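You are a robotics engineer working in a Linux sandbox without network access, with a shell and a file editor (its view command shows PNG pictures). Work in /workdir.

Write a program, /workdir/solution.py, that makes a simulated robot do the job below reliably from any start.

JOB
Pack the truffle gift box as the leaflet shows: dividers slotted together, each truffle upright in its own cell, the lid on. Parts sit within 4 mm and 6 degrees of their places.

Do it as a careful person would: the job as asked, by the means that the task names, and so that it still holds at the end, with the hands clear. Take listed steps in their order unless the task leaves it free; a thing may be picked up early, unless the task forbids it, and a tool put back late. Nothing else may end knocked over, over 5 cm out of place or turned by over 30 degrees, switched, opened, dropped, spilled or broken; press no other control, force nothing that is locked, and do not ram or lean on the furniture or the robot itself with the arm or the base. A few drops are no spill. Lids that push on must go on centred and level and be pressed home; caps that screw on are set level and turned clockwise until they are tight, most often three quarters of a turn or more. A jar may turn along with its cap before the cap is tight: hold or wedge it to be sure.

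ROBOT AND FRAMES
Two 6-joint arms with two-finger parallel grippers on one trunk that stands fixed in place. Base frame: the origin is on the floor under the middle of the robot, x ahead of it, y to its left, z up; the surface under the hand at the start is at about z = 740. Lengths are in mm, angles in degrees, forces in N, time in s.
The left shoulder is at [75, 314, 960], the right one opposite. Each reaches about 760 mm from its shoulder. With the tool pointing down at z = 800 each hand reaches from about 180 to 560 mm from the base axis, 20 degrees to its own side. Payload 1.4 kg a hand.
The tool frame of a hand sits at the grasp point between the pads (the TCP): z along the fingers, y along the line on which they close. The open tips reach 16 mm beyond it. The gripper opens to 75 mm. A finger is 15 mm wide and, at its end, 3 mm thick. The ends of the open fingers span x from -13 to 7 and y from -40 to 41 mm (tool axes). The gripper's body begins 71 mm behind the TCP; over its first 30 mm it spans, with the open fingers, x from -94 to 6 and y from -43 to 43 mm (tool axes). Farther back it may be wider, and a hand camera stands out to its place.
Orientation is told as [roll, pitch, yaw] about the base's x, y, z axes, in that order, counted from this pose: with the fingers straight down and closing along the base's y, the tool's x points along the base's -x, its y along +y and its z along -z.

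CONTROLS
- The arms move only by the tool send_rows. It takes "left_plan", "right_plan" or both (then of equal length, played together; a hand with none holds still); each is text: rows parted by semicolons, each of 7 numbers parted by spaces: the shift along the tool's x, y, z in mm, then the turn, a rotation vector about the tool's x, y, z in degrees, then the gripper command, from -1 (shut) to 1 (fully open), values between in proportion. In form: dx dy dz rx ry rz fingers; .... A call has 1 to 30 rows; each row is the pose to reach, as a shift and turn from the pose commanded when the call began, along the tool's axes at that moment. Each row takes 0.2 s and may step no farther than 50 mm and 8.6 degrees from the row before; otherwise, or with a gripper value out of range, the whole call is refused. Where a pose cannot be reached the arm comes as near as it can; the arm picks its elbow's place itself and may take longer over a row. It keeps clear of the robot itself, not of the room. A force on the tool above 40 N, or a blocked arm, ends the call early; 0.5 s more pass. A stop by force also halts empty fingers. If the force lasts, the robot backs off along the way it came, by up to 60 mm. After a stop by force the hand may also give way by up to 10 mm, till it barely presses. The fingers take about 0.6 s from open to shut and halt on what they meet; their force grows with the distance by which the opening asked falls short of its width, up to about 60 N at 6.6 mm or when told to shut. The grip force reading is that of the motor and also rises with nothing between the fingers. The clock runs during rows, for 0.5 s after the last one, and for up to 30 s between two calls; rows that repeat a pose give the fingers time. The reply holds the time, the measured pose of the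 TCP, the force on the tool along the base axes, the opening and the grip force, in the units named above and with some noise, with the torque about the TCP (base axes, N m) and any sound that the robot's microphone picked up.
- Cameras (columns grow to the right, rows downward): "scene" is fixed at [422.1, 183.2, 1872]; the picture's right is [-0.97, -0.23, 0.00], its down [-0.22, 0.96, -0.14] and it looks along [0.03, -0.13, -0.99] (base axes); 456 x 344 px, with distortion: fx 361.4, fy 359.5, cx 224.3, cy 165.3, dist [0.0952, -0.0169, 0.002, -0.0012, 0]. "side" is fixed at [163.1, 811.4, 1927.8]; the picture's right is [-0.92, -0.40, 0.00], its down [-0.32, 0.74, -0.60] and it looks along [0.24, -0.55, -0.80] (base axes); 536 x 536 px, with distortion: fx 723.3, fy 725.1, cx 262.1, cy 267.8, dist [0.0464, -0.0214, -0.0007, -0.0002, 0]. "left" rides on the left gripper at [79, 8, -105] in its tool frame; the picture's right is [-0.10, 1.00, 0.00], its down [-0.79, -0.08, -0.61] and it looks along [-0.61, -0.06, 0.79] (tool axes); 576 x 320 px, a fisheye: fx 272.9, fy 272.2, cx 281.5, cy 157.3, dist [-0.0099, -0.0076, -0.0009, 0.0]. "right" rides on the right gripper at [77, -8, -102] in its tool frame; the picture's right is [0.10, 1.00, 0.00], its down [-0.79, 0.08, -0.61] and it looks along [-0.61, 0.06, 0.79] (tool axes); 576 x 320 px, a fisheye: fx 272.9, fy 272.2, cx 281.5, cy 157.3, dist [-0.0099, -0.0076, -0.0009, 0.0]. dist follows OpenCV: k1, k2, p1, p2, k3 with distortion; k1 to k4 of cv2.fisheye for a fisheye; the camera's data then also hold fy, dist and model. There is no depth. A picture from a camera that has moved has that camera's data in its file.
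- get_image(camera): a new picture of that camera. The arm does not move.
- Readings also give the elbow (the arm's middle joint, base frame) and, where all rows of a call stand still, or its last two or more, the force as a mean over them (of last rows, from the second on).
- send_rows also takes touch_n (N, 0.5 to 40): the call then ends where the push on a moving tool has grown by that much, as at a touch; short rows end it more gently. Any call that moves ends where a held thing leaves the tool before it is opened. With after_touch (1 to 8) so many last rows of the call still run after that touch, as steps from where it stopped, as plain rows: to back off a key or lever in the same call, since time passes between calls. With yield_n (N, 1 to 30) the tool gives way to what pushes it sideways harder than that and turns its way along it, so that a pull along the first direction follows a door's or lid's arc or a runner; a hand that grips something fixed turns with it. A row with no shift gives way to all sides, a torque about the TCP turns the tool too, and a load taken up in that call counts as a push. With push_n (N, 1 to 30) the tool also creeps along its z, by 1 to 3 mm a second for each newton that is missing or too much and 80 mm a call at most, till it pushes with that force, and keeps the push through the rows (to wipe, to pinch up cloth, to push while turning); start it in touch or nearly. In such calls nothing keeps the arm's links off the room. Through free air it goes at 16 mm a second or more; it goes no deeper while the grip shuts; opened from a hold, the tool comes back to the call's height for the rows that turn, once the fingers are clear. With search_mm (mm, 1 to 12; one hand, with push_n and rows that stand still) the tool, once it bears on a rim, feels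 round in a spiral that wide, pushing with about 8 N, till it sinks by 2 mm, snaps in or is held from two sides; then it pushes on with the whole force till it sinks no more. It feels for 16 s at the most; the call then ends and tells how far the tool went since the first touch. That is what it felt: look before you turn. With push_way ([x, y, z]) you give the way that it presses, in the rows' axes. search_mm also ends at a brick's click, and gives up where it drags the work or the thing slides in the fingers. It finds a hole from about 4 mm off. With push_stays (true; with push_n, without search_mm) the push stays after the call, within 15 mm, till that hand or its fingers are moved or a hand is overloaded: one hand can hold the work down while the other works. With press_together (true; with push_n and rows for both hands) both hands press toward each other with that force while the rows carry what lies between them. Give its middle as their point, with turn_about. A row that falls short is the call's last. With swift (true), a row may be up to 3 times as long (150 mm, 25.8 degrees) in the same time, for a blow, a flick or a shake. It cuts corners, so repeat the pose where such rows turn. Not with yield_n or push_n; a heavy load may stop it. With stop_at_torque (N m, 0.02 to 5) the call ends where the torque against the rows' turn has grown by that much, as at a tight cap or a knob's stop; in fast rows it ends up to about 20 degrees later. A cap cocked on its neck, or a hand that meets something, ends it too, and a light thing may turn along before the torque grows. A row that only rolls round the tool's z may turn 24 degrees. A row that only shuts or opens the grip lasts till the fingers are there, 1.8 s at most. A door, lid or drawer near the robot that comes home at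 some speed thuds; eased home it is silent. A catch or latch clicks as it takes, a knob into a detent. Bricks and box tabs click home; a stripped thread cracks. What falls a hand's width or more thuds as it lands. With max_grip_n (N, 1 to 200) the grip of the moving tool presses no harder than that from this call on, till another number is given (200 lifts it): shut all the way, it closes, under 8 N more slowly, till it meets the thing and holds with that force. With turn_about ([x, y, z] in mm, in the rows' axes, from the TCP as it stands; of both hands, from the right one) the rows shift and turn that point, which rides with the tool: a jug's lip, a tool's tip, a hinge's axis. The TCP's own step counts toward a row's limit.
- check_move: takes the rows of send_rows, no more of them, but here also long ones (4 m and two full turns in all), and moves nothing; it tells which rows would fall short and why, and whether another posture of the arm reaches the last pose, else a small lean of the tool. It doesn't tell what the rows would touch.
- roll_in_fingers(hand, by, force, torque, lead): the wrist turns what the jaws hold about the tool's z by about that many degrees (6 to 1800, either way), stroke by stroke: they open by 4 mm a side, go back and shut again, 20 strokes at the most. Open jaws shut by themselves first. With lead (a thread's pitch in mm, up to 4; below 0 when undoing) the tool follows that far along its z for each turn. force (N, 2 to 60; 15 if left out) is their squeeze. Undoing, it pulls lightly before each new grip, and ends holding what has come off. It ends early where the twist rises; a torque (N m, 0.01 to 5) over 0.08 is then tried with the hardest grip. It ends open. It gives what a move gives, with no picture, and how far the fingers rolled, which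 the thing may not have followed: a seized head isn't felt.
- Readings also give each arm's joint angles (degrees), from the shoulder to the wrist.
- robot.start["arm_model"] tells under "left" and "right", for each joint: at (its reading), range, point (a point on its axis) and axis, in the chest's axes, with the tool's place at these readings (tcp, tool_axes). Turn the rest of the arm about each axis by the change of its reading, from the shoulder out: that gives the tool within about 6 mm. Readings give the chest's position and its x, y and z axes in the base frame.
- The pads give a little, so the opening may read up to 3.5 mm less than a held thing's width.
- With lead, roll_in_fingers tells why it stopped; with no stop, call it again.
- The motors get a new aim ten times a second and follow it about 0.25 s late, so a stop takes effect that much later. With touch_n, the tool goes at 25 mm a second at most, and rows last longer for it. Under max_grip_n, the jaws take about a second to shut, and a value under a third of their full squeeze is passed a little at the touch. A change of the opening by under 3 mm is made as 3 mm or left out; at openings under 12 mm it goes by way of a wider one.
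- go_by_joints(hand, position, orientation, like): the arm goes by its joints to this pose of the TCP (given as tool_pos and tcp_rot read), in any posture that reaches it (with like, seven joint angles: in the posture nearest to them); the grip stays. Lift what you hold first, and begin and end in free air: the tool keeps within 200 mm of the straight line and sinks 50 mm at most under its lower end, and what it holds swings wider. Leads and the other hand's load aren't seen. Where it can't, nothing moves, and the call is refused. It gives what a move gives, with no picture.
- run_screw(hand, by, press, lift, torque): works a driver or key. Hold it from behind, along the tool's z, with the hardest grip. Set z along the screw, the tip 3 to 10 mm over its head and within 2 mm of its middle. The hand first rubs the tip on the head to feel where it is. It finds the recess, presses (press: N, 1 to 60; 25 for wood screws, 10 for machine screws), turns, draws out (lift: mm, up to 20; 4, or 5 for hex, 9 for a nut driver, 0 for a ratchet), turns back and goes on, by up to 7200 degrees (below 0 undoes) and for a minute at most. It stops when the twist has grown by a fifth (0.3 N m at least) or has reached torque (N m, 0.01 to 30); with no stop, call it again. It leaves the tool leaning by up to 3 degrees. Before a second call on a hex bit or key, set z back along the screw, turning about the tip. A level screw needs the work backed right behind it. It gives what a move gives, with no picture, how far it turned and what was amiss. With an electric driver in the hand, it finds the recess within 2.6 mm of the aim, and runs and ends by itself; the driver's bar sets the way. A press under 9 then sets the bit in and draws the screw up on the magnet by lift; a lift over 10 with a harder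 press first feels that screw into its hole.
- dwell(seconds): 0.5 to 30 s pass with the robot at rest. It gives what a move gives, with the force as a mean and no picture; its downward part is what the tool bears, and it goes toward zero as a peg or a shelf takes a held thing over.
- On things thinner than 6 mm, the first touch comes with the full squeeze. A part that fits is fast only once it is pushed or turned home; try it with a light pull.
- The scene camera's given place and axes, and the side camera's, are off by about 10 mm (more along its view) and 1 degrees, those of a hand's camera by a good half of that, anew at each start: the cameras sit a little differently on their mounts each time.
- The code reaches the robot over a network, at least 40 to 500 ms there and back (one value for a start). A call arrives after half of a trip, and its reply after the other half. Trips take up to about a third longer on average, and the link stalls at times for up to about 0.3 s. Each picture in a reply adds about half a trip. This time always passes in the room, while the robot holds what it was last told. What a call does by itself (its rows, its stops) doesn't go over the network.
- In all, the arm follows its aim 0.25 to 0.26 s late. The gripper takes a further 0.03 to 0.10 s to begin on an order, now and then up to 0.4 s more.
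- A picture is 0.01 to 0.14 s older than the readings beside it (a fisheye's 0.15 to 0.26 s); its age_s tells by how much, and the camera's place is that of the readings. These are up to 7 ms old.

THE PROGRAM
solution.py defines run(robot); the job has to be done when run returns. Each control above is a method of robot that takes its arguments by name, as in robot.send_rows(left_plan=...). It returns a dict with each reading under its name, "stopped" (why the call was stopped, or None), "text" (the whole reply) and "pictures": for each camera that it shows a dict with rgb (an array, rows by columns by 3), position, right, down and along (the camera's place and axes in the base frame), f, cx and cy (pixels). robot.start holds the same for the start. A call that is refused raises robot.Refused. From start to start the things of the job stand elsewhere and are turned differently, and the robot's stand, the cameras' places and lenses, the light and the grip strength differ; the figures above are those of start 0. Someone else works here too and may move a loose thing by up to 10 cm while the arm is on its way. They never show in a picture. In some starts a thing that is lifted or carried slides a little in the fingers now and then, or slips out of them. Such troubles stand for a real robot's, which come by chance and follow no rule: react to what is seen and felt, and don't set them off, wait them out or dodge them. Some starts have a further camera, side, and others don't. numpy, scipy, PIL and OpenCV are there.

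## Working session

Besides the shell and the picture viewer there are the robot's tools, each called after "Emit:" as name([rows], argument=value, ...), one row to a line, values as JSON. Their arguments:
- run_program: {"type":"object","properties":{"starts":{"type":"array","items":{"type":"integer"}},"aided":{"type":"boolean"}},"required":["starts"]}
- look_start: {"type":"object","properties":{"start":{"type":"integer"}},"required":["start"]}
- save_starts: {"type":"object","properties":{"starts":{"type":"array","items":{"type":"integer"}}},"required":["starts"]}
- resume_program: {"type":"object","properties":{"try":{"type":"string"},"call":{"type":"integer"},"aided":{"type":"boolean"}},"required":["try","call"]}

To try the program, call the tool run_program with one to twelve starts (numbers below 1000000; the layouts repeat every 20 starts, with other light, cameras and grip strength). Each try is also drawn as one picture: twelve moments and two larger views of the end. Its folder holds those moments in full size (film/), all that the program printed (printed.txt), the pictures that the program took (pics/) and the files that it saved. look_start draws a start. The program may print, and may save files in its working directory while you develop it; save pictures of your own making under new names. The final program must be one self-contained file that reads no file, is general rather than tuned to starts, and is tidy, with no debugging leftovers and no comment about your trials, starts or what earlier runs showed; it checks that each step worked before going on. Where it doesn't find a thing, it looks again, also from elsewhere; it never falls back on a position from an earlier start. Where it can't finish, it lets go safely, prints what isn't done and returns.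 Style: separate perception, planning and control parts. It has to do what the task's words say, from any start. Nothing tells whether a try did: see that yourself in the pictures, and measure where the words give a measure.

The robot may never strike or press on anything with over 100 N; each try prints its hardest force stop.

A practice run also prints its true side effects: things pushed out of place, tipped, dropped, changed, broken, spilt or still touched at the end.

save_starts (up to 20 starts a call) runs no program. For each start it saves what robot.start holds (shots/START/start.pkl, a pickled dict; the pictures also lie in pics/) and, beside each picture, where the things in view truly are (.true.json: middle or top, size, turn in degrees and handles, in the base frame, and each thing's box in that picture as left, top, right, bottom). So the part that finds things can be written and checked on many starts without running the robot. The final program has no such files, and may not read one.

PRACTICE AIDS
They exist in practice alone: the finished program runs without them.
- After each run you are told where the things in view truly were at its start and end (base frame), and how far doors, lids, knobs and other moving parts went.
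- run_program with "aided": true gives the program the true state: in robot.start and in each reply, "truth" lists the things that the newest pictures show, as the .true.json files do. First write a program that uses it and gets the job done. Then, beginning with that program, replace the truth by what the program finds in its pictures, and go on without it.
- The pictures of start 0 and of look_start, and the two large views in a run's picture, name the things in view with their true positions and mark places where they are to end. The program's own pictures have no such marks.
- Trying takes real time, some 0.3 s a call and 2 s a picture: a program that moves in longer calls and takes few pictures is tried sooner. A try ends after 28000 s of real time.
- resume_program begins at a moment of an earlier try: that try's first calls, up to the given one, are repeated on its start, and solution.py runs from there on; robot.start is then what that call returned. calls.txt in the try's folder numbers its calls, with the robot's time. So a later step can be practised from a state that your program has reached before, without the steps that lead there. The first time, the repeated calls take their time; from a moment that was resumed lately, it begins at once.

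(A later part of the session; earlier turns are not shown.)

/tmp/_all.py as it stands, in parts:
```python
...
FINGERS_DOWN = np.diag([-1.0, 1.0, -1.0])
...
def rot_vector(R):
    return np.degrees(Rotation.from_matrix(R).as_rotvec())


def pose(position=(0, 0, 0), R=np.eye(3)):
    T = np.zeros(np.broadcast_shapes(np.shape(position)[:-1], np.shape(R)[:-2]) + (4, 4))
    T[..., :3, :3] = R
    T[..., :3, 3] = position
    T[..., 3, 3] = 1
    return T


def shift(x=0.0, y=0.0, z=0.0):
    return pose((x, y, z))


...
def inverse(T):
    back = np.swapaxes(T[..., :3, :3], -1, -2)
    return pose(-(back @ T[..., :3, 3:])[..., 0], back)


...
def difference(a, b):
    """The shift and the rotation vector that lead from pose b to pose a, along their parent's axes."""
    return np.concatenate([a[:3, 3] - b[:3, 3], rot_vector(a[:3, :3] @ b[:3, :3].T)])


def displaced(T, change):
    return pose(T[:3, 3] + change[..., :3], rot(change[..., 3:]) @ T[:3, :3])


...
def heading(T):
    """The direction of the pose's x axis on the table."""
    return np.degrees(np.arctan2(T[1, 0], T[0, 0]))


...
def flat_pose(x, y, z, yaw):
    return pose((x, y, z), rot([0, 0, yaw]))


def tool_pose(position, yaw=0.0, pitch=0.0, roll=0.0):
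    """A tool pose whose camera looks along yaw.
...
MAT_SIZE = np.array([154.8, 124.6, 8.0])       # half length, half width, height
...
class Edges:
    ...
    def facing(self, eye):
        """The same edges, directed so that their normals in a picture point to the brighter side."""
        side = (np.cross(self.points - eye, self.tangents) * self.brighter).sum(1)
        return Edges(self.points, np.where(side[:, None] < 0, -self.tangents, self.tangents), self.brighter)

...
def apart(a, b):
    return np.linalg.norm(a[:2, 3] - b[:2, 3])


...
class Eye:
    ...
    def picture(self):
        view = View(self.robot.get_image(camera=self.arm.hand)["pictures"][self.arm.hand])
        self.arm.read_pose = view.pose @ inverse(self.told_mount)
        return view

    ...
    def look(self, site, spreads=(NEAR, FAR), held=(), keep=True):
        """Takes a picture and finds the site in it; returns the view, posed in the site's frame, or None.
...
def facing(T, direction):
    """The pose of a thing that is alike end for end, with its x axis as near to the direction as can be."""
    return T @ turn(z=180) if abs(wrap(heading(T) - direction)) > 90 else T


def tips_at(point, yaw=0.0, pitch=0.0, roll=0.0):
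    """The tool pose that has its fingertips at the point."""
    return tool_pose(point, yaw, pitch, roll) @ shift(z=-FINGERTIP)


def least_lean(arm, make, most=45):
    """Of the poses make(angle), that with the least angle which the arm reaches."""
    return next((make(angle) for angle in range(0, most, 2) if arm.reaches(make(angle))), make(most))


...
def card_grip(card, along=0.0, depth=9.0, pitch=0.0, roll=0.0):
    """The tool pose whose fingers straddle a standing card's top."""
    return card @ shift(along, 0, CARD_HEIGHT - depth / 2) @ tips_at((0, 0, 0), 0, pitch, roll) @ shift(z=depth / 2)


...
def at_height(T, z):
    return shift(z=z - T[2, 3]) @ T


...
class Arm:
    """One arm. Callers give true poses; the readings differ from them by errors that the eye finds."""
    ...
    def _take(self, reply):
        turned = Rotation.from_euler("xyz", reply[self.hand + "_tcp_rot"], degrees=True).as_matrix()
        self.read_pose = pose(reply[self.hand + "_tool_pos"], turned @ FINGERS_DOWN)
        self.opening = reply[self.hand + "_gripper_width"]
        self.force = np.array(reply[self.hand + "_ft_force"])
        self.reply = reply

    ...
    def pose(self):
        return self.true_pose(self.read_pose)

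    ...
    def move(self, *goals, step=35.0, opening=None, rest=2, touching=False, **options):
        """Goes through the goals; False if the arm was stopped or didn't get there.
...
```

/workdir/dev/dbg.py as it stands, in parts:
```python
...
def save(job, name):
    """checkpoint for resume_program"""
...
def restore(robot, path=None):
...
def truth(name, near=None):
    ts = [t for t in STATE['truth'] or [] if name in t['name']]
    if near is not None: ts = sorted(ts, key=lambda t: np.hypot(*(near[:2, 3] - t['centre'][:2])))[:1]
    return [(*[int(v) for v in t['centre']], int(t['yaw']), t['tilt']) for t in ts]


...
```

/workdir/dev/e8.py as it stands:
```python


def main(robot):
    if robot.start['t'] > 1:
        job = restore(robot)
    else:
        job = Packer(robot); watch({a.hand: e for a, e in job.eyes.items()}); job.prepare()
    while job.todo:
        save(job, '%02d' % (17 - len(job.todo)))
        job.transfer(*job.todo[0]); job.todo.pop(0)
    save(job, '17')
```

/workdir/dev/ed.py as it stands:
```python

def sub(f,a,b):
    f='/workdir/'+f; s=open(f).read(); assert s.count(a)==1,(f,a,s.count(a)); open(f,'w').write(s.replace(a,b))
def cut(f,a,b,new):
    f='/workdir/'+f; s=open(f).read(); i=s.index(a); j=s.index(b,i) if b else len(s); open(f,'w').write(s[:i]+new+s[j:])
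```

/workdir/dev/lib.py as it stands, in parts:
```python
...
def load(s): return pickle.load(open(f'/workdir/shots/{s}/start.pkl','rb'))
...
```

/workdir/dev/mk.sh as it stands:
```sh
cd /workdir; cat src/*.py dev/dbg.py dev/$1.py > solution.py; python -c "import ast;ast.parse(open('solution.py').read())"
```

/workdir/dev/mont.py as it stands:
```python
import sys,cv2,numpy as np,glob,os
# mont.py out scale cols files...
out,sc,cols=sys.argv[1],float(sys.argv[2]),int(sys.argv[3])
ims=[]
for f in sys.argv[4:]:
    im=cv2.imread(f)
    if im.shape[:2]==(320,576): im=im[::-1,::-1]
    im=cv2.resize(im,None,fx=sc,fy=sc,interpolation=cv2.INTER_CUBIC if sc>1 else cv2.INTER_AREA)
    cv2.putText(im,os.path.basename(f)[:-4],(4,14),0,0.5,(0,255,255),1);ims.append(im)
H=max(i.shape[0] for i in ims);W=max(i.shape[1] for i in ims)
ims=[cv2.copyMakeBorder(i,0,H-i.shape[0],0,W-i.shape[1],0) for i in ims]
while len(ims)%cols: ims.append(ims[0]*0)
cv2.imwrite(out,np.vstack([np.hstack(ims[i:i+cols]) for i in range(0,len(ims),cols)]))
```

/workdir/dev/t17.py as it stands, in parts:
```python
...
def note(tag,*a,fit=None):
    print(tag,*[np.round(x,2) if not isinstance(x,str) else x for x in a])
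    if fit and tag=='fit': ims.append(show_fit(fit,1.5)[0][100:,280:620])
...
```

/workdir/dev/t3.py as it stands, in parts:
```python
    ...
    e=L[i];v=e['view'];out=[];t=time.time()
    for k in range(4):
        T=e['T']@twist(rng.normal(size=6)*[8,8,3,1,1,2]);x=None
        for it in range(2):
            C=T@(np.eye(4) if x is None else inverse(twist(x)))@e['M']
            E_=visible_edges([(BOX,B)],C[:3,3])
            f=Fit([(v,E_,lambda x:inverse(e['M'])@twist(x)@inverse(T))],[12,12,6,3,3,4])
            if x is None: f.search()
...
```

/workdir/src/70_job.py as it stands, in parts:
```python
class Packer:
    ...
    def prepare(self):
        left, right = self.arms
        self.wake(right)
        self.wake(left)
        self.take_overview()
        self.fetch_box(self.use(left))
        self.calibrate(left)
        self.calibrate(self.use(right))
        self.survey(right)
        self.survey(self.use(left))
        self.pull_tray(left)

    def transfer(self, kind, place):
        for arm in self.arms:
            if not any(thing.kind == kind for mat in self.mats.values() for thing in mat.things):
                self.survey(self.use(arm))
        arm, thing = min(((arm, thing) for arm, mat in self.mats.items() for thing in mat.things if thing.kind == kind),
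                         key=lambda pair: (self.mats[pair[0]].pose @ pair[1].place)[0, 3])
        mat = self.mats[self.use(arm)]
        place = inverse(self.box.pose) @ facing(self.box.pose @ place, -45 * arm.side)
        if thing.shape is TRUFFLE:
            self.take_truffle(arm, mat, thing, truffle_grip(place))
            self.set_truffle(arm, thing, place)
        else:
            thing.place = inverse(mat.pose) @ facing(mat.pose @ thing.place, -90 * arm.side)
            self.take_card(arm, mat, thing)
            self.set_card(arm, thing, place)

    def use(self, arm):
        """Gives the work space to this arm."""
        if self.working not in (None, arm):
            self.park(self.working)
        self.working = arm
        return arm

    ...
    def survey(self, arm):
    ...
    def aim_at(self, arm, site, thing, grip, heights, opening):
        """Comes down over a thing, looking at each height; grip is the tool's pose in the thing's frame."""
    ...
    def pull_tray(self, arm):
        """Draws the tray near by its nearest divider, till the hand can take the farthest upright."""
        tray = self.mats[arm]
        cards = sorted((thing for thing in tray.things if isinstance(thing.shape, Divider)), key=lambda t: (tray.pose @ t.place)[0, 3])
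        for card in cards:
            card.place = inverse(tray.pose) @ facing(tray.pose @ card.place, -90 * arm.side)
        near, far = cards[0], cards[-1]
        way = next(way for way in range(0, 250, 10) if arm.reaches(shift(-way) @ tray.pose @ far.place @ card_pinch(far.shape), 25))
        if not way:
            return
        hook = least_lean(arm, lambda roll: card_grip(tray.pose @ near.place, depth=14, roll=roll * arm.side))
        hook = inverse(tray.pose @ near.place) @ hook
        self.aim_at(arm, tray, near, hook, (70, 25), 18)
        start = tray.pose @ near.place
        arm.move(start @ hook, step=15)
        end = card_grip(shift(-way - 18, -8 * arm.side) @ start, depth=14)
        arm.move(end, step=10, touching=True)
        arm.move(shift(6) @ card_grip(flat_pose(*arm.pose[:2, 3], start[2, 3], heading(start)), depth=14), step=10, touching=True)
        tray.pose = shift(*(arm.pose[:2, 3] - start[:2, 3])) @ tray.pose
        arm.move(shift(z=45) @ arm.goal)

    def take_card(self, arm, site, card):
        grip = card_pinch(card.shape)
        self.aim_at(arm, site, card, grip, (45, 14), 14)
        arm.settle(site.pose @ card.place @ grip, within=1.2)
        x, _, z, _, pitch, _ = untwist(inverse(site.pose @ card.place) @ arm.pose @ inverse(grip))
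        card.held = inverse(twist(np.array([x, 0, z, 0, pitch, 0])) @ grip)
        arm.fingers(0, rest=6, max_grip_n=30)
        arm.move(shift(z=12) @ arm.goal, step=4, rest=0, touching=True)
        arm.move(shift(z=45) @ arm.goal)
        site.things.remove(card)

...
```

View /tmp/a.png

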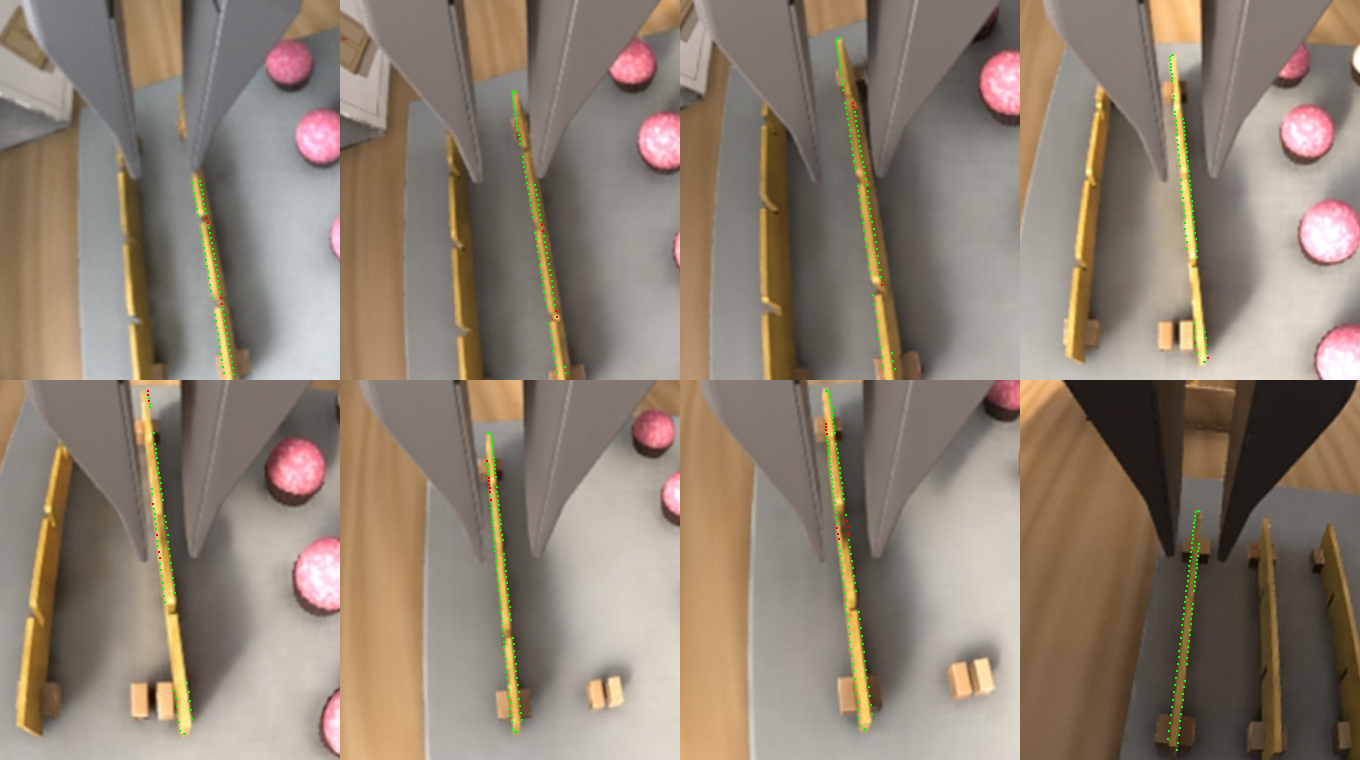

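```bash
cd /workdir; grep -E "^ +(5[3-9]|6[0-2]) " runs/018_start8/notes.txt | cut -c1-150; ls runs/018_start8 | head -3; ls runs/018_start8/film 2>/dev/null; python - <<'EOF'
exec(open('dev/lib.py').read())
for r in ('018_start8','013_start8','013_start13'):
  for e in pickle.load(open(f'runs/{r}/log.pkl','rb')):
    if e['n'] in (56,58,62,64):
        print(r,e['n'],[(t['centre'],t['yaw'],t['tilt'],t['foot_top_z']) for t in e['truth'] if 'long' in t['name']], rot_vector(e['state']['left']['pose'][:3,:3]@FINGERS_DOWN))
EOF
```

```text
  53  111 move left [650.02 339.41 837.74] [-2.3   0.92 -3.88  0.17  0.77  0.65] [ 3.3 -0.5 -1.1] 18.10 None
  54  112 locate left Mat 0.83 [ 2.46  2.3   0.59 -1.76  0.18  0.36]
  54  112 fit long divider 0.75 [ 1.02 -1.67  0.23]
  55  114 move left [651.77 341.47 797.73] [-1.41  1.03  1.15  0.    0.24  0.04] [ 3.7  0.4 -0.8] 18.10 None
  56  115 locate left Mat 0.87 [-0.77 -0.79  0.03  0.06 -0.14  0.11]
  56  116 fit long divider 0.91 [ 0.44 -0.05  0.02]
  57  117 move left [652.89 341.97 773.95] [ 0.53  2.74  2.39 -0.12 -0.04 -0.02] [ 1.6 -0.4  1.3] 18.10 None
  58  125 move left [534.38 328.87 774.44] [27.08 -2.3   3.05  0.   -6.27 -1.26] [ 8.8  0.4 -1. ] 18.50 None
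  59  129 move left [542.6  327.94 772.99] [ 2.21 -0.94  1.06  0.03 -0.66 -0.3 ] [-6.7  0.7  1.3] 18.10 None
  60  130 move left [542.38 327.05 813.84] [ 2.01 -1.84 -3.14  0.   -0.16 -0.28] [ 0.   1.7 -1.2] 18.10 None
  60  130 checkpoint 00 call 60
  61  131 move left [545.2  350.39 823.95] [ 2.06 -1.6   1.98  0.12 -0.43  0.4 ] [-4.   0.2 -1.5] 14.10 None
  62  133 locate left Mat 0.78 [ 7.25  6.37 -4.51  1.78 -0.17 -0.5 ]
  62  133 fit long divider 0.61 [ 0.77 -4.59  3.61]
calls.txt
cp_00.key
cp_00.pkl
00_0s.png
01_23s.png
02_42s.png
03_70s.png
04_100s.png
05_125s.png
06_159s.png
07_187s.png
08_238s.png
09_295s.png
10_348s.png
11_410s.png
018_start8 56 [([653.0, 345.0, 759.0], -92.0, 0, [748.0, 770.0]), ([693.0, 344.0, 759.0], -92.0, 0, [748.0, 770.0])] [ 13.81 -14.15 -90.53]
018_start8 62 [([544.0, 335.0, 759.0], -92.0, 0, [748.0, 770.0]), ([588.0, 330.0, 759.0], -96.0, 0, [748.0, 770.0])] [  0.43  -0.2  -90.92]
018_start8 64 [([544.0, 335.0, 759.0], -92.0, 0, [748.0, 770.0]), ([588.0, 330.0, 759.0], -96.0, 0, [748.0, 770.0])] [ -0.21   0.01 -92.19]
013_start8 56 [([653.0, 345.0, 759.0], -92.0, 0, [748.0, 770.0]), ([693.0, 344.0, 759.0], -92.0, 0, [748.0, 770.0])] [ 14.41 -14.38 -90.32]
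013_start8 62 [([541.0, 335.0, 759.0], -93.0, 0, [748.0, 770.0]), ([581.0, 334.0, 759.0], -93.0, 0, [748.0, 770.0])] [  0.16  -0.46 -90.99]
013_start8 64 [([541.0, 335.0, 759.0], -93.0, 0, [748.0, 770.0]), ([581.0, 334.0, 759.0], -93.0, 0, [748.0, 770.0])] [ -0.03  -0.28 -92.19]
013_start13 56 [([658.0, 350.0, 759.0], -90.0, 0, [748.0, 770.0]), ([698.0, 350.0, 759.0], -90.0, 0, [748.0, 770.0])] [ 15.6  -15.78 -89.07]
013_start13 62 [([543.0, 345.0, 759.0], -91.0, 0, [748.0, 770.0]), ([582.0, 344.0, 759.0], -91.0, 0, [748.0, 770.0])] [  0.02   0.04 -89.9 ]
013_start13 64 [([543.0, 345.0, 759.0], -91.0, 0, [748.0, 770.0]), ([582.0, 344.0, 759.0], -91.0, 0, [748.0, 770.0])] [  0.22  -0.46 -91.69]
```

View /workdir/start0/pics/000_side.png

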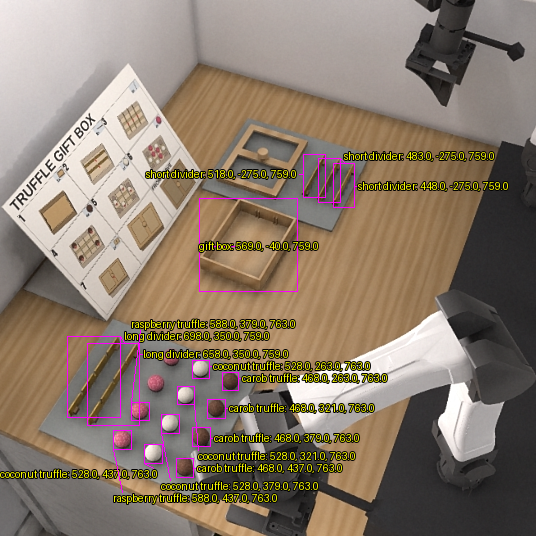

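```bash
cd /workdir; cat > dev/e9.py <<'EOF'


def main(robot):
    job = restore(robot, '/workdir/runs/018_start8/cp_00.pkl')
    arm = job.arms[0]; arm._take(robot.start) if 'left_tool_pos' in robot.start else None; arm.aim = arm.read_pose
    eye, tray = job.eyes[arm], job.mats[arm]
    tray.pose = shift(110, 10) @ tray.pose
    print(tray.pose[:3, 3], heading(tray.pose))
    tray.pose = facing(tray.pose, 0)
    for push in (10, 20):
        spot = tray.pose @ tips_at((14 - MAT_SIZE[0], 0, MAT_SIZE[2]), 0, 0)
        arm.move(shift(z=70) @ spot, opening=3)
        eye.look(tray); print('tray', tray.pose[:3, 3], heading(tray.pose), truth('long'))
        spot = tray.pose @ tips_at((14 - MAT_SIZE[0], 0, MAT_SIZE[2]), 0, 0)
        arm.move(shift(z=15) @ spot)
        arm.move(shift(z=-2) @ spot, step=8, touching=True)
        arm.move(rest=6, touching=True, push_n=push); print(arm.pose[:3, 3], arm.force)
        arm.aim = displaced(arm.aim, np.array([0, 0, 0, 0, 0, 0.]))
        arm.move(shift(-50) @ arm.goal, step=8, touching=True, push_n=push); print(arm.pose[:3, 3], arm.force, arm.reply['text'][-300:])
        arm.aim = arm.read_pose
        arm.move(shift(z=70) @ arm.pose)
        eye.look(tray); print('tray', tray.pose[:3, 3], heading(tray.pose), truth('long'))
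EOF
sh dev/mk.sh e9; sed -n 48,54p runs/018_start8/calls.txt | cut -c1-100
```

```text
48 85.7 s get_image
49 89.1 s send_rows
50 89.3 s get_image
51 92.3 s send_rows
52 92.5 s get_image
53 100.5 s send_rows
54 100.7 s get_image
```

Emit:
resume_program(try="018_start8", call=51, aided=true)

```text
start 8: the program ran to its end; ended at 118 s after 16 calls; force stops 0; side effects: none; picture: runs/019_start8/film.png
truly, at the start (base frame, mm): gift box middle [546.0, 52.0, 759.0], turned -80.0 degrees; long divider middle [653.0, 345.0, 759.0], turned -92.0 degrees; long divider middle [693.0, 344.0, 759.0], turned -92.0 degrees; short divider middle [448.0, -275.0, 759.0], turned -90.0 degrees; short divider middle [483.0, -275.0, 759.0], turned -90.0 degrees; short divider middle [518.0, -275.0, 759.0], turned -90.0 degrees; carob truffle middle [466.0, 438.0, 763.0], turned -92.0 degrees; carob truffle middle [464.0, 380.0, 763.0], turned -92.0 degrees; carob truffle middle [462.0, 322.0, 763.0], turned -92.0 degrees; carob truffle middle [461.0, 264.0, 763.0], turned -92.0 degrees; coconut truffle middle [526.0, 436.0, 763.0], turned -92.0 degrees; coconut truffle middle [524.0, 378.0, 763.0], turned -92.0 degrees; coconut truffle middle [522.0, 320.0, 763.0], turned -92.0 degrees; coconut truffle middle [521.0, 262.0, 763.0], turned -92.0 degrees; raspberry truffle middle [586.0, 434.0, 763.0], turned -92.0 degrees; raspberry truffle middle [584.0, 376.0, 763.0], turned -92.0 degrees
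truly, at the end (base frame, mm): gift box middle [410.0, 18.0, 759.0], turned -91.0 degrees; long divider middle [653.0, 345.0, 759.0], turned -92.0 degrees; long divider middle [693.0, 344.0, 759.0], turned -92.0 degrees; short divider middle [448.0, -275.0, 759.0], turned -90.0 degrees; short divider middle [483.0, -275.0, 759.0], turned -90.0 degrees; short divider middle [518.0, -275.0, 759.0], turned -90.0 degrees; carob truffle middle [466.0, 438.0, 763.0], turned -92.0 degrees; carob truffle middle [464.0, 380.0, 763.0], turned -92.0 degrees; carob truffle middle [462.0, 322.0, 763.0], turned -92.0 degrees; carob truffle middle [460.0, 264.0, 763.0], turned -92.0 degrees; coconut truffle middle [526.0, 436.0, 763.0], turned -92.0 degrees; coconut truffle middle [524.0, 378.0, 763.0], turned -92.0 degrees; coconut truffle middle [522.0, 320.0, 763.0], turned -92.0 degrees; coconut truffle middle [520.0, 262.0, 763.0], turned -92.0 degrees; raspberry truffle middle [586.0, 434.0, 763.0], turned -92.0 degrees; raspberry truffle middle [584.0, 376.0, 763.0], turned -92.0 degrees
resumed /workdir/runs/018_start8/cp_00.pkl
[577.18 340.51 740.  ] -1.151962777686516
tray [578.79 343.66 740.  ] -1.5228944081126452 [(653, 345, 759, -92, 0), (693, 344, 759, -92, 0)]
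[437.35 348.66 764.08] [-0.5 -1.3 11.5]
[428.21 349.34 763.09] [ 8.9 -1.3 12.1] width: 75.0
right_grip_force: 0.1
right_joint angles: [1.7, 8.7, 0.0, 122.4, 54.8, 89.1, 3.2]
right_elbow: [120.0, -298.0, 1221.1]
left joints allow a turn about the tool's z of: [110.0, -130.0]
chest position: [0.1, -0.1, 959.9]
chest axes: [[1.0, 0.0, 0.0], [0.0, 1.0, 0.0002], [0.0, -0.0002, 1.0]]
tray [579.16 343.2  740.  ] -1.6597178674705806 [(653, 345, 759, -92, 0), (693, 344, 759, -92, 0)]
tray [578.09 341.49 740.  ] -1.7487507902540562 [(653, 345, 759, -92, 0), (693, 344, 759, -92, 0)]
[435.75 347.43 763.14] [ 2.3  0.1 20.6]
[426.48 348.   762.38] [ 8.5 -0.8 20.4] 5.0
right_grip_force: 0.1
right_joint angles: [1.7, 8.7, 0.0, 122.4, 54.8, 89.1, 3.2]
right_elbow: [120.0, -298.0, 1221.1]
left joints allow a turn about the tool's z of: [110.0, -130.0]
chest position: [-0.0, -0.1, 959.9]
chest axes: [[1.0, 0.0, 0.0002], [0.0, 1.0, 0.0003], [-0.0002, -0.0003, 1.0]]
tray [579.08 344.14 740.  ] -1.524451222834685 [(653, 345, 759, -92, 0), (693, 344, 759, -92, 0)]
```

```bash
cd /workdir; grep move runs/019_start8/notes.txt | cut -c1-200; cat runs/019_start8/calls.txt | tail -18 | tr '\n' ';'
```

```text
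  61   79 move left [434.43 343.45 833.6 ] [-1.95  0.1  -0.53  0.29  0.85  0.85] [ 4.2  0.5 -0.7] 2.90 None
  63   82 move left [436.6  347.1  781.85] [-1.41 -0.31  2.83  0.17  0.1   0.4 ] [ 0.2 -1.3  2.2] 2.90 None
  64   84 move left [437.64 348.66 764.54] [-0.41  1.29  2.53 -0.13 -0.01  0.2 ] [-2.  -0.3  6.9] 2.90 None
  65   88 move left [437.35 348.66 764.08] [-0.71  1.29  2.03 -0.14  0.29  0.2 ] [-0.5 -1.3 11.5] 2.90 None
  66   92 move left [428.21 349.34 763.09] [40.27  1.97  2.31 -0.18 -9.15  0.24] [ 8.9 -1.3 12.1] 2.90 None
  67   94 move left [401.59 346.38 826.55] [-26.7   -3.    -7.8   -0.59   9.08  -0.12] [ 0.2  0.4 -1.2] 2.90 None
  69   96 move left [438.45 349.28 834.71] [ 0.01  2.03  0.78  0.15 -0.39 -0.36] [-4.  -0.2  0.5] 2.90 None
  71   99 move left [436.54 345.56 780.53] [-0.84 -0.25  1.51  0.2   0.32 -0.57] [-2.7  0.6  1.2] 2.90 None
  72  101 move left [436.25 347.03 765.11] [-1.14  1.25  3.11  0.21  0.22 -0.37] [ 3.2 -0.2  8.1] 2.90 None
  73  105 move left [435.75 347.43 763.14] [-1.64  1.65  1.11  0.3   0.42 -0.27] [ 2.3  0.1 20.6] 2.90 None
  74  110 move left [426.48 348.   762.38] [39.24  2.23  1.58  0.21 -8.91  0.21] [ 8.5 -0.8 20.4] 2.90 None
  75  112 move left [395.09 347.   825.11] [-31.5   -1.    -8.5   -0.36   8.99   0.2 ] [ 0.4  0.2 -1.5] 2.90 None
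50 89.3 s get_image;51 92.3 s send_rows;52 95.2 s send_rows;53 95.4 s get_image;54 97.6 s send_rows;55 99.3 s send_rows;56 101.4 s send_rows;57 103.9 s send_rows;58 105.4 s send_rows;59 105.6 s get_image;60 107.7 s send_rows;61 107.8 s get_image;62 110.0 s send_rows;63 111.7 s send_rows;64 113.8 s send_rows;65 116.3 s send_rows;66 117.8 s send_rows;67 118.0 s get_image;
```

```bash
cd /workdir; python - <<'EOF'
s=open('dev/e9.py').read()
s=s.replace("for push in (10, 20):","for push in (8, 18):").replace("14 - MAT_SIZE[0]","60 - MAT_SIZE[0]")
s=s.replace("""        arm.move(shift(-50) @ arm.goal, step=8, touching=True, push_n=push); print(arm.pose[:3, 3], arm.force, arm.reply['text'][-300:])
        arm.aim = arm.read_pose
        arm.move(shift(z=70) @ arm.pose)
""","""        for k in range(4):
            g = arm.goal
            arm.move(shift(-30) @ at_height(g, arm.pose[2, 3] - 4), step=8, touching=True, push_n=push); print(arm.pose[:3, 3], arm.force, difference(arm.read_pose, arm.aim))
        arm.move(tool_pose(arm.pose[:3, 3]), step=15, touching=True)
        arm.move(shift(z=70) @ arm.goal)
""")
open('dev/e9.py','w').write(s)
EOF
sh dev/mk.sh e9
```

```text
(no output)
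```

Emit:
resume_program(try="018_start8", call=51, aided=true)

```text
start 8: the program ran to its end; ended at 133 s after 24 calls; force stops 0; side effects: none; picture: runs/020_start8/film.png
truly, at the start (base frame, mm): gift box middle [546.0, 52.0, 759.0], turned -80.0 degrees; long divider middle [653.0, 345.0, 759.0], turned -92.0 degrees; long divider middle [693.0, 344.0, 759.0], turned -92.0 degrees; short divider middle [448.0, -275.0, 759.0], turned -90.0 degrees; short divider middle [483.0, -275.0, 759.0], turned -90.0 degrees; short divider middle [518.0, -275.0, 759.0], turned -90.0 degrees; carob truffle middle [466.0, 438.0, 763.0], turned -92.0 degrees; carob truffle middle [464.0, 380.0, 763.0], turned -92.0 degrees; carob truffle middle [462.0, 322.0, 763.0], turned -92.0 degrees; carob truffle middle [461.0, 264.0, 763.0], turned -92.0 degrees; coconut truffle middle [526.0, 436.0, 763.0], turned -92.0 degrees; coconut truffle middle [524.0, 378.0, 763.0], turned -92.0 degrees; coconut truffle middle [522.0, 320.0, 763.0], turned -92.0 degrees; coconut truffle middle [521.0, 262.0, 763.0], turned -92.0 degrees; raspberry truffle middle [586.0, 434.0, 763.0], turned -92.0 degrees; raspberry truffle middle [584.0, 376.0, 763.0], turned -92.0 degrees
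truly, at the end (base frame, mm): gift box middle [410.0, 18.0, 759.0], turned -91.0 degrees; long divider middle [651.0, 345.0, 759.0], turned -92.0 degrees; long divider middle [691.0, 344.0, 759.0], turned -92.0 degrees; short divider middle [448.0, -275.0, 759.0], turned -90.0 degrees; short divider middle [483.0, -275.0, 759.0], turned -90.0 degrees; short divider middle [518.0, -275.0, 759.0], turned -90.0 degrees; carob truffle middle [464.0, 438.0, 763.0], turned -92.0 degrees; carob truffle middle [462.0, 380.0, 763.0], turned -92.0 degrees; carob truffle middle [460.0, 322.0, 763.0], turned -92.0 degrees; carob truffle middle [458.0, 264.0, 763.0], turned -92.0 degrees; coconut truffle middle [524.0, 436.0, 763.0], turned -92.0 degrees; coconut truffle middle [522.0, 378.0, 763.0], turned -92.0 degrees; coconut truffle middle [520.0, 320.0, 763.0], turned -92.0 degrees; coconut truffle middle [518.0, 262.0, 763.0], turned -92.0 degrees; raspberry truffle middle [584.0, 434.0, 763.0], turned -92.0 degrees; raspberry truffle middle [582.0, 376.0, 763.0], turned -92.0 degrees
resumed /workdir/runs/018_start8/cp_00.pkl
[577.18 340.51 740.  ] -1.151962777686516
tray [577.53 342.74 740.  ] -1.5159502420091828 [(653, 345, 759, -92, 0), (693, 344, 759, -92, 0)]
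[480.55 346.2  763.98] [-1.  -1.6 11.2]
[475.79 346.64 764.26] [ 6.7 -1.4 11.7] [23.11  1.42  4.98 -0.02 -5.16  0.27]
[465.9  346.89 763.13] [ 8.6 -0.3  9.7] [43.25  1.66  4.19 -0.04 -9.68  0.34]
[445.76 348.11 762.82] [ 9.4 -0.2 10.7] [ 53.1    2.89   5.3    0.04 -11.9    0.33]
[420.04 349.31 762.99] [11.1 -1.7 11.3] [ 57.36   4.1    5.9    0.14 -12.81   0.24]
tray [576.79 343.86 740.  ] -1.5485378977969544 [(652, 345, 759, -92, 0), (692, 344, 759, -92, 0)]
tray [575.83 340.79 740.  ] -1.7248146995392646 [(652, 345, 759, -92, 0), (692, 344, 759, -92, 0)]
[478.15 345.22 762.13] [ 0.1 -1.3 19.5]
[471.38 345.19 761.5 ] [ 6.6 -0.4 21.1] [20.39  1.57  4.02  0.12 -4.69  0.2 ]
[467.79 345.44 761.55] [ 8.4 -1.8 18.9] [ 46.83   1.81   5.54   0.13 -10.81   0.17]
[462.98 346.07 760.87] [10.3 -2.6 17.7] [ 71.98   2.44   5.57  -0.12 -16.64   0.36]
[447.7  348.09 760.01] [14.6 -2.  18.6] [ 86.63   4.47   5.84   0.11 -19.95   0.45]
tray [576.14 344.01 740.  ] -1.4611212549074506 [(651, 345, 759, -92, 0), (691, 344, 759, -92, 0)]
```

```bash
cd /workdir; cat > dev/e9.py <<'EOF'


def main(robot):
    job = restore(robot, '/workdir/runs/018_start8/cp_00.pkl')
    arm = job.arms[0]; arm._take(robot.start); arm.aim = arm.read_pose; arm.asked_opening = 18
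    eye = job.eyes[arm]
    start = flat_pose(653, 342, 748, -92); a = arm.goal
    end = card_grip(shift(-145, -8) @ start, depth=14)
    d = difference(end, a)
    for k in range(1, 8):
        arm.move(displaced(a, d * k / 7), step=10, touching=True, rest=0)
        eye.picture()
        print(arm.pose[:3, 3], arm.force, [(t['centre'], t['yaw'], t['tilt'], t['foot_top_z']) for t in STATE['truth'] if 'long' in t['name']])
EOF
sh dev/mk.sh e9
```

```text
(no output)
```

Emit:
resume_program(try="018_start8", call=57, aided=true)

```text
start 8: the program ran to its end; ended at 117 s after 14 calls; force stops 0; side effects: long divider is still touched; picture: runs/021_start8/film.png
truly, at the start (base frame, mm): gift box middle [546.0, 52.0, 759.0], turned -80.0 degrees; long divider middle [653.0, 345.0, 759.0], turned -92.0 degrees; long divider middle [693.0, 344.0, 759.0], turned -92.0 degrees; short divider middle [448.0, -275.0, 759.0], turned -90.0 degrees; short divider middle [483.0, -275.0, 759.0], turned -90.0 degrees; short divider middle [518.0, -275.0, 759.0], turned -90.0 degrees; carob truffle middle [466.0, 438.0, 763.0], turned -92.0 degrees; carob truffle middle [464.0, 380.0, 763.0], turned -92.0 degrees; carob truffle middle [462.0, 322.0, 763.0], turned -92.0 degrees; carob truffle middle [461.0, 264.0, 763.0], turned -92.0 degrees; coconut truffle middle [526.0, 436.0, 763.0], turned -92.0 degrees; coconut truffle middle [524.0, 378.0, 763.0], turned -92.0 degrees; coconut truffle middle [522.0, 320.0, 763.0], turned -92.0 degrees; coconut truffle middle [521.0, 262.0, 763.0], turned -92.0 degrees; raspberry truffle middle [586.0, 434.0, 763.0], turned -92.0 degrees; raspberry truffle middle [584.0, 376.0, 763.0], turned -92.0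 degrees
truly, at the end (base frame, mm): gift box middle [410.0, 18.0, 759.0], turned -91.0 degrees; long divider middle [553.0, 338.0, 760.0], turned -94.0 degrees; long divider middle [594.0, 335.0, 759.0], turned -94.0 degrees; short divider middle [448.0, -275.0, 759.0], turned -90.0 degrees; short divider middle [483.0, -275.0, 759.0], turned -90.0 degrees; short divider middle [518.0, -275.0, 759.0], turned -90.0 degrees; carob truffle middle [372.0, 437.0, 763.0], turned -94.0 degrees; carob truffle middle [368.0, 379.0, 763.0], turned -94.0 degrees; carob truffle middle [364.0, 321.0, 763.0], turned -94.0 degrees; carob truffle middle [360.0, 263.0, 763.0], turned -93.0 degrees; coconut truffle middle [432.0, 433.0, 763.0], turned -94.0 degrees; coconut truffle middle [427.0, 375.0, 763.0], turned -94.0 degrees; coconut truffle middle [423.0, 317.0, 763.0], turned -94.0 degrees; coconut truffle middle [420.0, 259.0, 763.0], turned -93.0 degrees; raspberry truffle middle [491.0, 429.0, 763.0], turned -94.0 degrees; raspberry truffle middle [487.0, 371.0, 763.0], turned -94.0 degrees
resumed /workdir/runs/018_start8/cp_00.pkl
[643.76 338.39 773.43] [11.6  1.3 -2.9] [([652.0, 345.0, 760.0], -92.0, 6, [748.0, 771.0]), ([693.0, 344.0, 759.0], -92.0, 0, [748.0, 770.0])]
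[631.29 337.44 776.44] [12.7  0.1 -1.6] [([643.0, 344.0, 760.0], -92.0, 6, [748.0, 773.0]), ([684.0, 342.0, 759.0], -92.0, 0, [748.0, 770.0])]
[615.69 335.86 776.72] [10.1 -0.1 -0.4] [([628.0, 342.0, 760.0], -93.0, 6, [748.0, 773.0]), ([669.0, 340.0, 759.0], -93.0, 0, [748.0, 770.0])]
[596.66 334.32 777.1 ] [ 9.2 -0.1  0.4] [([609.0, 341.0, 761.0], -93.0, 6, [748.0, 773.0]), ([650.0, 338.0, 759.0], -93.0, 0, [748.0, 770.0])]
[576.56 333.75 777.33] [10.7  0.6 -0.6] [([589.0, 340.0, 761.0], -94.0, 6, [748.0, 773.0]), ([630.0, 337.0, 759.0], -93.0, 0, [748.0, 770.0])]
[559.04 332.72 777.01] [ 8.9 -0.3  1. ] [([572.0, 339.0, 760.0], -94.0, 6, [749.0, 772.0]), ([613.0, 336.0, 759.0], -94.0, 0, [748.0, 770.0])]
[540.5  331.27 776.69] [8.9 1.4 1.1] [([553.0, 338.0, 760.0], -94.0, 6, [749.0, 771.0]), ([594.0, 335.0, 759.0], -94.0, 0, [748.0, 770.0])]
```

```bash
cd /workdir; cat > /tmp/p.py <<'EOF'
exec(open('dev/ed.py').read())
sub('src/70_job.py','''        self.survey(self.use(left))
        self.pull_tray(left)
''','''        self.survey(self.use(left))
        self.homes = {arm: mat.pose for arm, mat in self.mats.items()}
''')
sub('src/70_job.py','''            thing.place = inverse(mat.pose) @ facing(mat.pose @ thing.place, -90 * arm.side)
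''','''            self.pull_tray(arm)
''')
cut('src/70_job.py','        hook = least_lean','    def take_card','''        hook = least_lean(arm, lambda roll: card_grip(tray.pose @ near.place, depth=11, roll=roll * arm.side))
        hook = inverse(tray.pose @ near.place) @ hook
        self.aim_at(arm, tray, near, hook, (70, 25), 18)
        start = tray.pose @ near.place
        arm.move(start @ hook, step=15)
        # The wrist bends under the pull and would lift the card, so the path sinks.
        end = card_grip(shift(-way - 22, -8 * arm.side) @ start, depth=20)
        arm.move(shift(-30, 0, -8) @ start @ hook, end, step=10, touching=True)
        note("pulled", self.eyes[arm].picture() and [(t['centre'], t['yaw'], t['tilt'], t['foot_top_z']) for t in STATE['truth'] or [] if 'long' in t['name']])
        arm.move(shift(6) @ card_grip(flat_pose(*arm.pose[:2, 3], start[2, 3], heading(start)), depth=18), step=10, touching=True)
        tray.pose = shift(*(arm.pose[:2, 3] - start[:2, 3])) @ tray.pose
        arm.move(shift(z=45) @ arm.goal)

    def return_tray(self, arm):
        """Pushes the tray back to where it stood, with a fingertip on each side of its near edge's middle."""
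        tray, home = self.mats[arm], facing(self.homes[arm], 0)
        for _ in range(3):
            if apart(tray.pose, home) < 30:
                break
            tray.pose = facing(tray.pose, 0)
            push = tips_at((-MAT_SIZE[0], 0, 4), pitch=26)
            arm.move(shift(-30, 0, 90) @ tray.pose @ push, opening=Arm.OPEN)
            self.eyes[arm].look(tray)
            arm.move(shift(-20, 0, 25) @ tray.pose @ push, shift(-20) @ tray.pose @ push, step=15)
            arm.move(shift(15, 0, 3) @ tray.pose @ push, shift(15, 0, 3) @ home @ push, step=10, touching=True)
            tray.pose = shift(*(arm.pose @ inverse(push))[:2, 3] - tray.pose[:2, 3]) @ tray.pose
            arm.move(shift(-30) @ arm.pose, shift(-30, 0, 90) @ arm.pose, step=20)
            self.eyes[arm].look(tray)
            note("pushed", tray.pose[:3, 3], heading(tray.pose), home[:3, 3], heading(home))

''')
EOF
python /tmp/p.py; cat >> dev/e8.py <<'EOF'
    job.return_tray(job.use(job.arms[0]))
    save(job, '18')
EOF
sh dev/mk.sh e8
```

```text
(no output)
```

Emit:
run_program(starts=[8,13], aided=true)

```text
start 8: the program ran to its end; ended at 538 s after 340 calls; force stops 0; side effects: none; picture: runs/022_start8/film.png
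truly, at the start (base frame, mm): gift box middle [546.0, 52.0, 759.0], turned -80.0 degrees; long divider middle [653.0, 345.0, 759.0], turned -92.0 degrees; long divider middle [693.0, 344.0, 759.0], turned -92.0 degrees; short divider middle [448.0, -275.0, 759.0], turned -90.0 degrees; short divider middle [483.0, -275.0, 759.0], turned -90.0 degrees; short divider middle [518.0, -275.0, 759.0], turned -90.0 degrees; carob truffle middle [466.0, 438.0, 763.0], turned -92.0 degrees; carob truffle middle [464.0, 380.0, 763.0], turned -92.0 degrees; carob truffle middle [462.0, 322.0, 763.0], turned -92.0 degrees; carob truffle middle [461.0, 264.0, 763.0], turned -92.0 degrees; coconut truffle middle [526.0, 436.0, 763.0], turned -92.0 degrees; coconut truffle middle [524.0, 378.0, 763.0], turned -92.0 degrees; coconut truffle middle [522.0, 320.0, 763.0], turned -92.0 degrees; coconut truffle middle [521.0, 262.0, 763.0], turned -92.0 degrees; raspberry truffle middle [586.0, 434.0, 763.0], turned -92.0 degrees; raspberry truffle middle [584.0, 376.0, 763.0], turned -92.0 degrees
truly, at the end (base frame, mm): gift box middle [411.0, 22.0, 759.0], turned -91.0 degrees; long divider middle [390.0, 23.0, 756.0], turned -91.0 degrees; long divider middle [432.0, 21.0, 756.0], turned -91.0 degrees; short divider middle [411.0, 22.0, 756.0], turned 179.0 degrees; short divider middle [412.0, 64.0, 756.0], turned 177.0 degrees; short divider middle [410.0, -20.0, 756.0], turned 179.0 degrees; carob truffle middle [453.0, -41.0, 760.0], turned -120.0 degrees; carob truffle middle [454.0, 84.0, 760.0], turned -106.0 degrees; carob truffle middle [367.0, -40.0, 760.0], turned -98.0 degrees; carob truffle middle [370.0, 85.0, 760.0], turned -86.0 degrees; coconut truffle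 middle [412.0, 430.0, 763.0], turned -95.0 degrees; coconut truffle middle [368.0, 44.0, 760.0], turned -107.0 degrees; coconut truffle middle [410.0, -42.0, 760.0], turned 172.0 degrees; coconut truffle middle [412.0, 86.0, 760.0], turned -178.0 degrees; raspberry truffle middle [471.0, 425.0, 763.0], turned -95.0 degrees; raspberry truffle middle [466.0, 367.0, 763.0], turned -95.0 degrees
TROUBLE lost sight of the coconut

start 13: the program ran to its end; ended at 475 s after 321 calls; force stops 0; side effects: none; picture: runs/022_start13/film.png
truly, at the start (base frame, mm): gift box middle [558.0, 17.0, 759.0], turned -55.0 degrees; long divider middle [658.0, 350.0, 759.0], turned -90.0 degrees; long divider middle [698.0, 350.0, 759.0], turned -90.0 degrees; short divider middle [448.0, -275.0, 759.0], turned -90.0 degrees; short divider middle [483.0, -275.0, 759.0], turned -90.0 degrees; short divider middle [518.0, -275.0, 759.0], turned -90.0 degrees; carob truffle middle [468.0, 437.0, 763.0], turned -90.0 degrees; carob truffle middle [468.0, 379.0, 763.0], turned -90.0 degrees; carob truffle middle [468.0, 321.0, 763.0], turned -90.0 degrees; carob truffle middle [468.0, 263.0, 763.0], turned -90.0 degrees; coconut truffle middle [528.0, 437.0, 763.0], turned -90.0 degrees; coconut truffle middle [528.0, 379.0, 763.0], turned -90.0 degrees; coconut truffle middle [528.0, 321.0, 763.0], turned -90.0 degrees; coconut truffle middle [528.0, 263.0, 763.0], turned -90.0 degrees; raspberry truffle middle [588.0, 437.0, 763.0], turned -90.0 degrees; raspberry truffle middle [588.0, 379.0, 763.0], turned -90.0 degrees
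truly, at the end (base frame, mm): gift box middle [411.0, 19.0, 759.0], turned -88.0 degrees; long divider middle [390.0, 18.0, 756.0], turned -88.0 degrees; long divider middle [432.0, 20.0, 756.0], turned -88.0 degrees; short divider middle [411.0, 19.0, 756.0], turned -177.0 degrees; short divider middle [410.0, 62.0, 756.0], turned -179.0 degrees; short divider middle [412.0, -24.0, 756.0], turned -178.0 degrees; carob truffle middle [456.0, -43.0, 760.0], turned -116.0 degrees; carob truffle middle [451.0, 83.0, 760.0], turned -105.0 degrees; carob truffle middle [374.0, -43.0, 760.0], turned -93.0 degrees; carob truffle middle [368.0, 80.0, 760.0], turned -82.0 degrees; coconut truffle middle [406.0, 433.0, 763.0], turned -93.0 degrees; coconut truffle middle [366.0, 39.0, 760.0], turned -102.0 degrees; coconut truffle middle [413.0, -44.0, 760.0], turned 177.0 degrees; coconut truffle middle [409.0, 80.0, 760.0], turned -174.0 degrees; raspberry truffle middle [466.0, 430.0, 763.0], turned -93.0 degrees; raspberry truffle middle [463.0, 372.0, 763.0], turned -93.0 degrees
TROUBLE lost sight of the coconut
```

```bash
cd /workdir; for s in 8 13; do grep -E "pulled|placed|in_hand" runs/022_start$s/notes.txt | cut -c1-175; tail -4 runs/022_start$s/notes.txt | cut -c1-150; done; python dev/mont.py /tmp/a.png 0.6 2 $(ls runs/022_start8/fit_*.jpg | tail -2) $(ls runs/022_start13/fit_*.jpg | tail -2)
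```

```text
  59  123 pulled [([549.0, 337.0, 759.0], -94.0, 6, [748.0, 771.0]), ([590.0, 334.0, 759.0], -94.0, 0, [748.0, 770.0])]
 105  235 pulled [([390.0, 21.0, 756.0], -92.0, 0, [745.0, 767.0]), ([572.0, 328.0, 759.0], -95.0, 6, [748.0, 770.0])]
 214  496 in_hand 0.92 [-0.65  0.07 -1.03 -0.   -0.   -0.  ] [1.68 0.25 0.95 0.01 0.01 0.01]
 226  520 placed [-0.51 -1.07  0.    0.    0.    0.  ] [(410, 21, 759, -92, 0)] [(370, 84, 760, -86, 0)]
 234  538 in_hand 0.92 [-0.71 -0.1   0.21  0.   -0.    0.  ] [1.39 0.26 0.75 0.01 0.01 0.01]
 243  559 placed [-0.38 -0.07  0.    0.    0.   -0.  ] [(410, 21, 759, -92, 0)] [(366, -40, 760, -99, 0)]
 251  577 in_hand 1.00 [ 0.16  0.03  0.12 -0.    0.    0.  ] [1.73 0.26 0.95 0.01 0.01 0.01]
 261  598 placed [-0.93  0.07  0.    0.    0.    0.  ] [(410, 22, 759, -92, 0)] [(453, 84, 760, -106, 0)]
 269  619 in_hand 0.92 [-0.34 -0.06  0.08  0.   -0.    0.  ] [1.39 0.27 0.76 0.01 0.01 0.01]
 281  644 placed [0.63 1.35 0.   0.   0.   0.  ] [(410, 22, 759, -92, 0)] [(452, -41, 760, -120, 0)]
 291  666 in_hand 0.67 [-0.13 -0.03 -0.21  0.   -0.    0.  ] [1.71 0.27 0.94 0.01 0.01 0.01]
 299  681 placed [-1.68  0.04  0.    0.    0.    0.  ] [(410, 22, 759, -92, 0)] [(412, 86, 760, -178, 0)]
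 307  703 in_hand 1.00 [-0.06  0.03 -0.61 -0.   -0.   -0.  ] [1.68 0.25 0.94 0.01 0.01 0.01]
 319  728 placed [-0.04  0.29  0.    0.    0.    0.  ] [(411, 22, 759, -91, 0)] [(410, -42, 760, 172, 0)]
 331  759 in_hand 1.00 [-0.1  -0.06 -0.04  0.   -0.    0.  ] [1.69 0.25 0.93 0.01 0.01 0.01]
 338  773 placed [-1.25  0.62  0.    0.    0.    0.  ] [(411, 22, 759, -91, 0)] [(368, 44, 760, -107, 0)]
 338  773 checkpoint 12 call 338
 339  776 move left [409.35 423.32 806.61] [-0.36  0.53  0.83  0.45 -0.54  0.29] [-2.2 -1.1  0.4] 46.40 None
 340  778 locate left Mat 0.60 [ 0.53  1.38  0.08  3.5  -0.46 -0.49]
 340  778 fit coconut 0.44 [ 2.12  1.07 -0.    0.  ]
  59  118 pulled [([552.0, 344.0, 759.0], -91.0, 6, [748.0, 770.0]), ([592.0, 343.0, 759.0], -91.0, 0, [748.0, 770.0])]
  92  190 pulled [([386.0, 16.0, 756.0], -88.0, 0, [745.0, 767.0]), ([571.0, 338.0, 759.0], -93.0, 6, [748.0, 770.0])]
 204  463 in_hand 0.91 [-0.38  0.05 -0.43 -0.   -0.   -0.  ] [1.72 0.27 1.   0.01 0.01 0.01]
 213  484 placed [ 0.74 -0.38  0.    0.    0.   -0.  ] [(410, 19, 759, -88, 0)] [(368, 80, 760, -82, 0)]
 221  502 in_hand 0.92 [-0.9  -0.08 -0.64  0.   -0.    0.  ] [1.46 0.27 0.78 0.01 0.01 0.01]
 231  525 placed [0. 0. 0. 0. 0. 0.] [(411, 18, 759, -88, 0)] [(374, -44, 760, -93, 0)]
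 241  546 in_hand 0.91 [-0.09  0.02 -0.26 -0.   -0.   -0.  ] [1.72 0.26 0.95 0.01 0.01 0.01]
 248  560 placed [-0.22 -0.48  0.    0.    0.    0.  ] [(411, 19, 759, -88, 0)] [(451, 83, 760, -105, 0)]
 256  579 in_hand 0.92 [ 0.22 -0.03  0.69  0.    0.   -0.  ] [1.47 0.27 0.8  0.01 0.01 0.01]
 266  600 placed [ 0.5  -0.58  0.    0.    0.    0.  ] [(411, 19, 759, -88, 0)] [(456, -43, 760, -116, 0)]
 274  620 in_hand 0.75 [ 0.14 -0.05  0.38  0.    0.   -0.  ] [1.72 0.27 0.95 0.01 0.01 0.01]
 282  635 placed [0.27 0.11 0.   0.   0.   0.  ] [(411, 19, 759, -88, 0)] [(409, 80, 760, -174, 0)]
 292  658 in_hand 0.92 [ 0.45  0.04  0.41 -0.    0.    0.  ] [1.73 0.26 0.95 0.01 0.01 0.01]
 303  678 placed [-1.22 -0.3   0.    0.    0.    0.  ] [(411, 19, 759, -88, 0)] [(413, -44, 760, 177, 0)]
 311  697 in_hand 0.91 [-0.54 -0.08 -0.72  0.   -0.    0.  ] [1.71 0.26 0.95 0.01 0.01 0.01]
 319  710 placed [-2.39  0.5   0.    0.    0.    0.  ] [(411, 19, 759, -88, 0)] [(366, 39, 760, -102, 0)]
 319  710 checkpoint 12 call 319
 320  713 move left [410.42 430.64 805.78] [-0.24  1.93 -0.08  0.23 -0.22  0.51] [-3.2 -2.5  1.6] 46.50 None
 321  714 locate left Mat 0.71 [-1.16  0.92  0.33  5.73 -0.79 -1.05]
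 321  714 fit coconut 0.48 [1.33 1.18 0.   0.  ]
```

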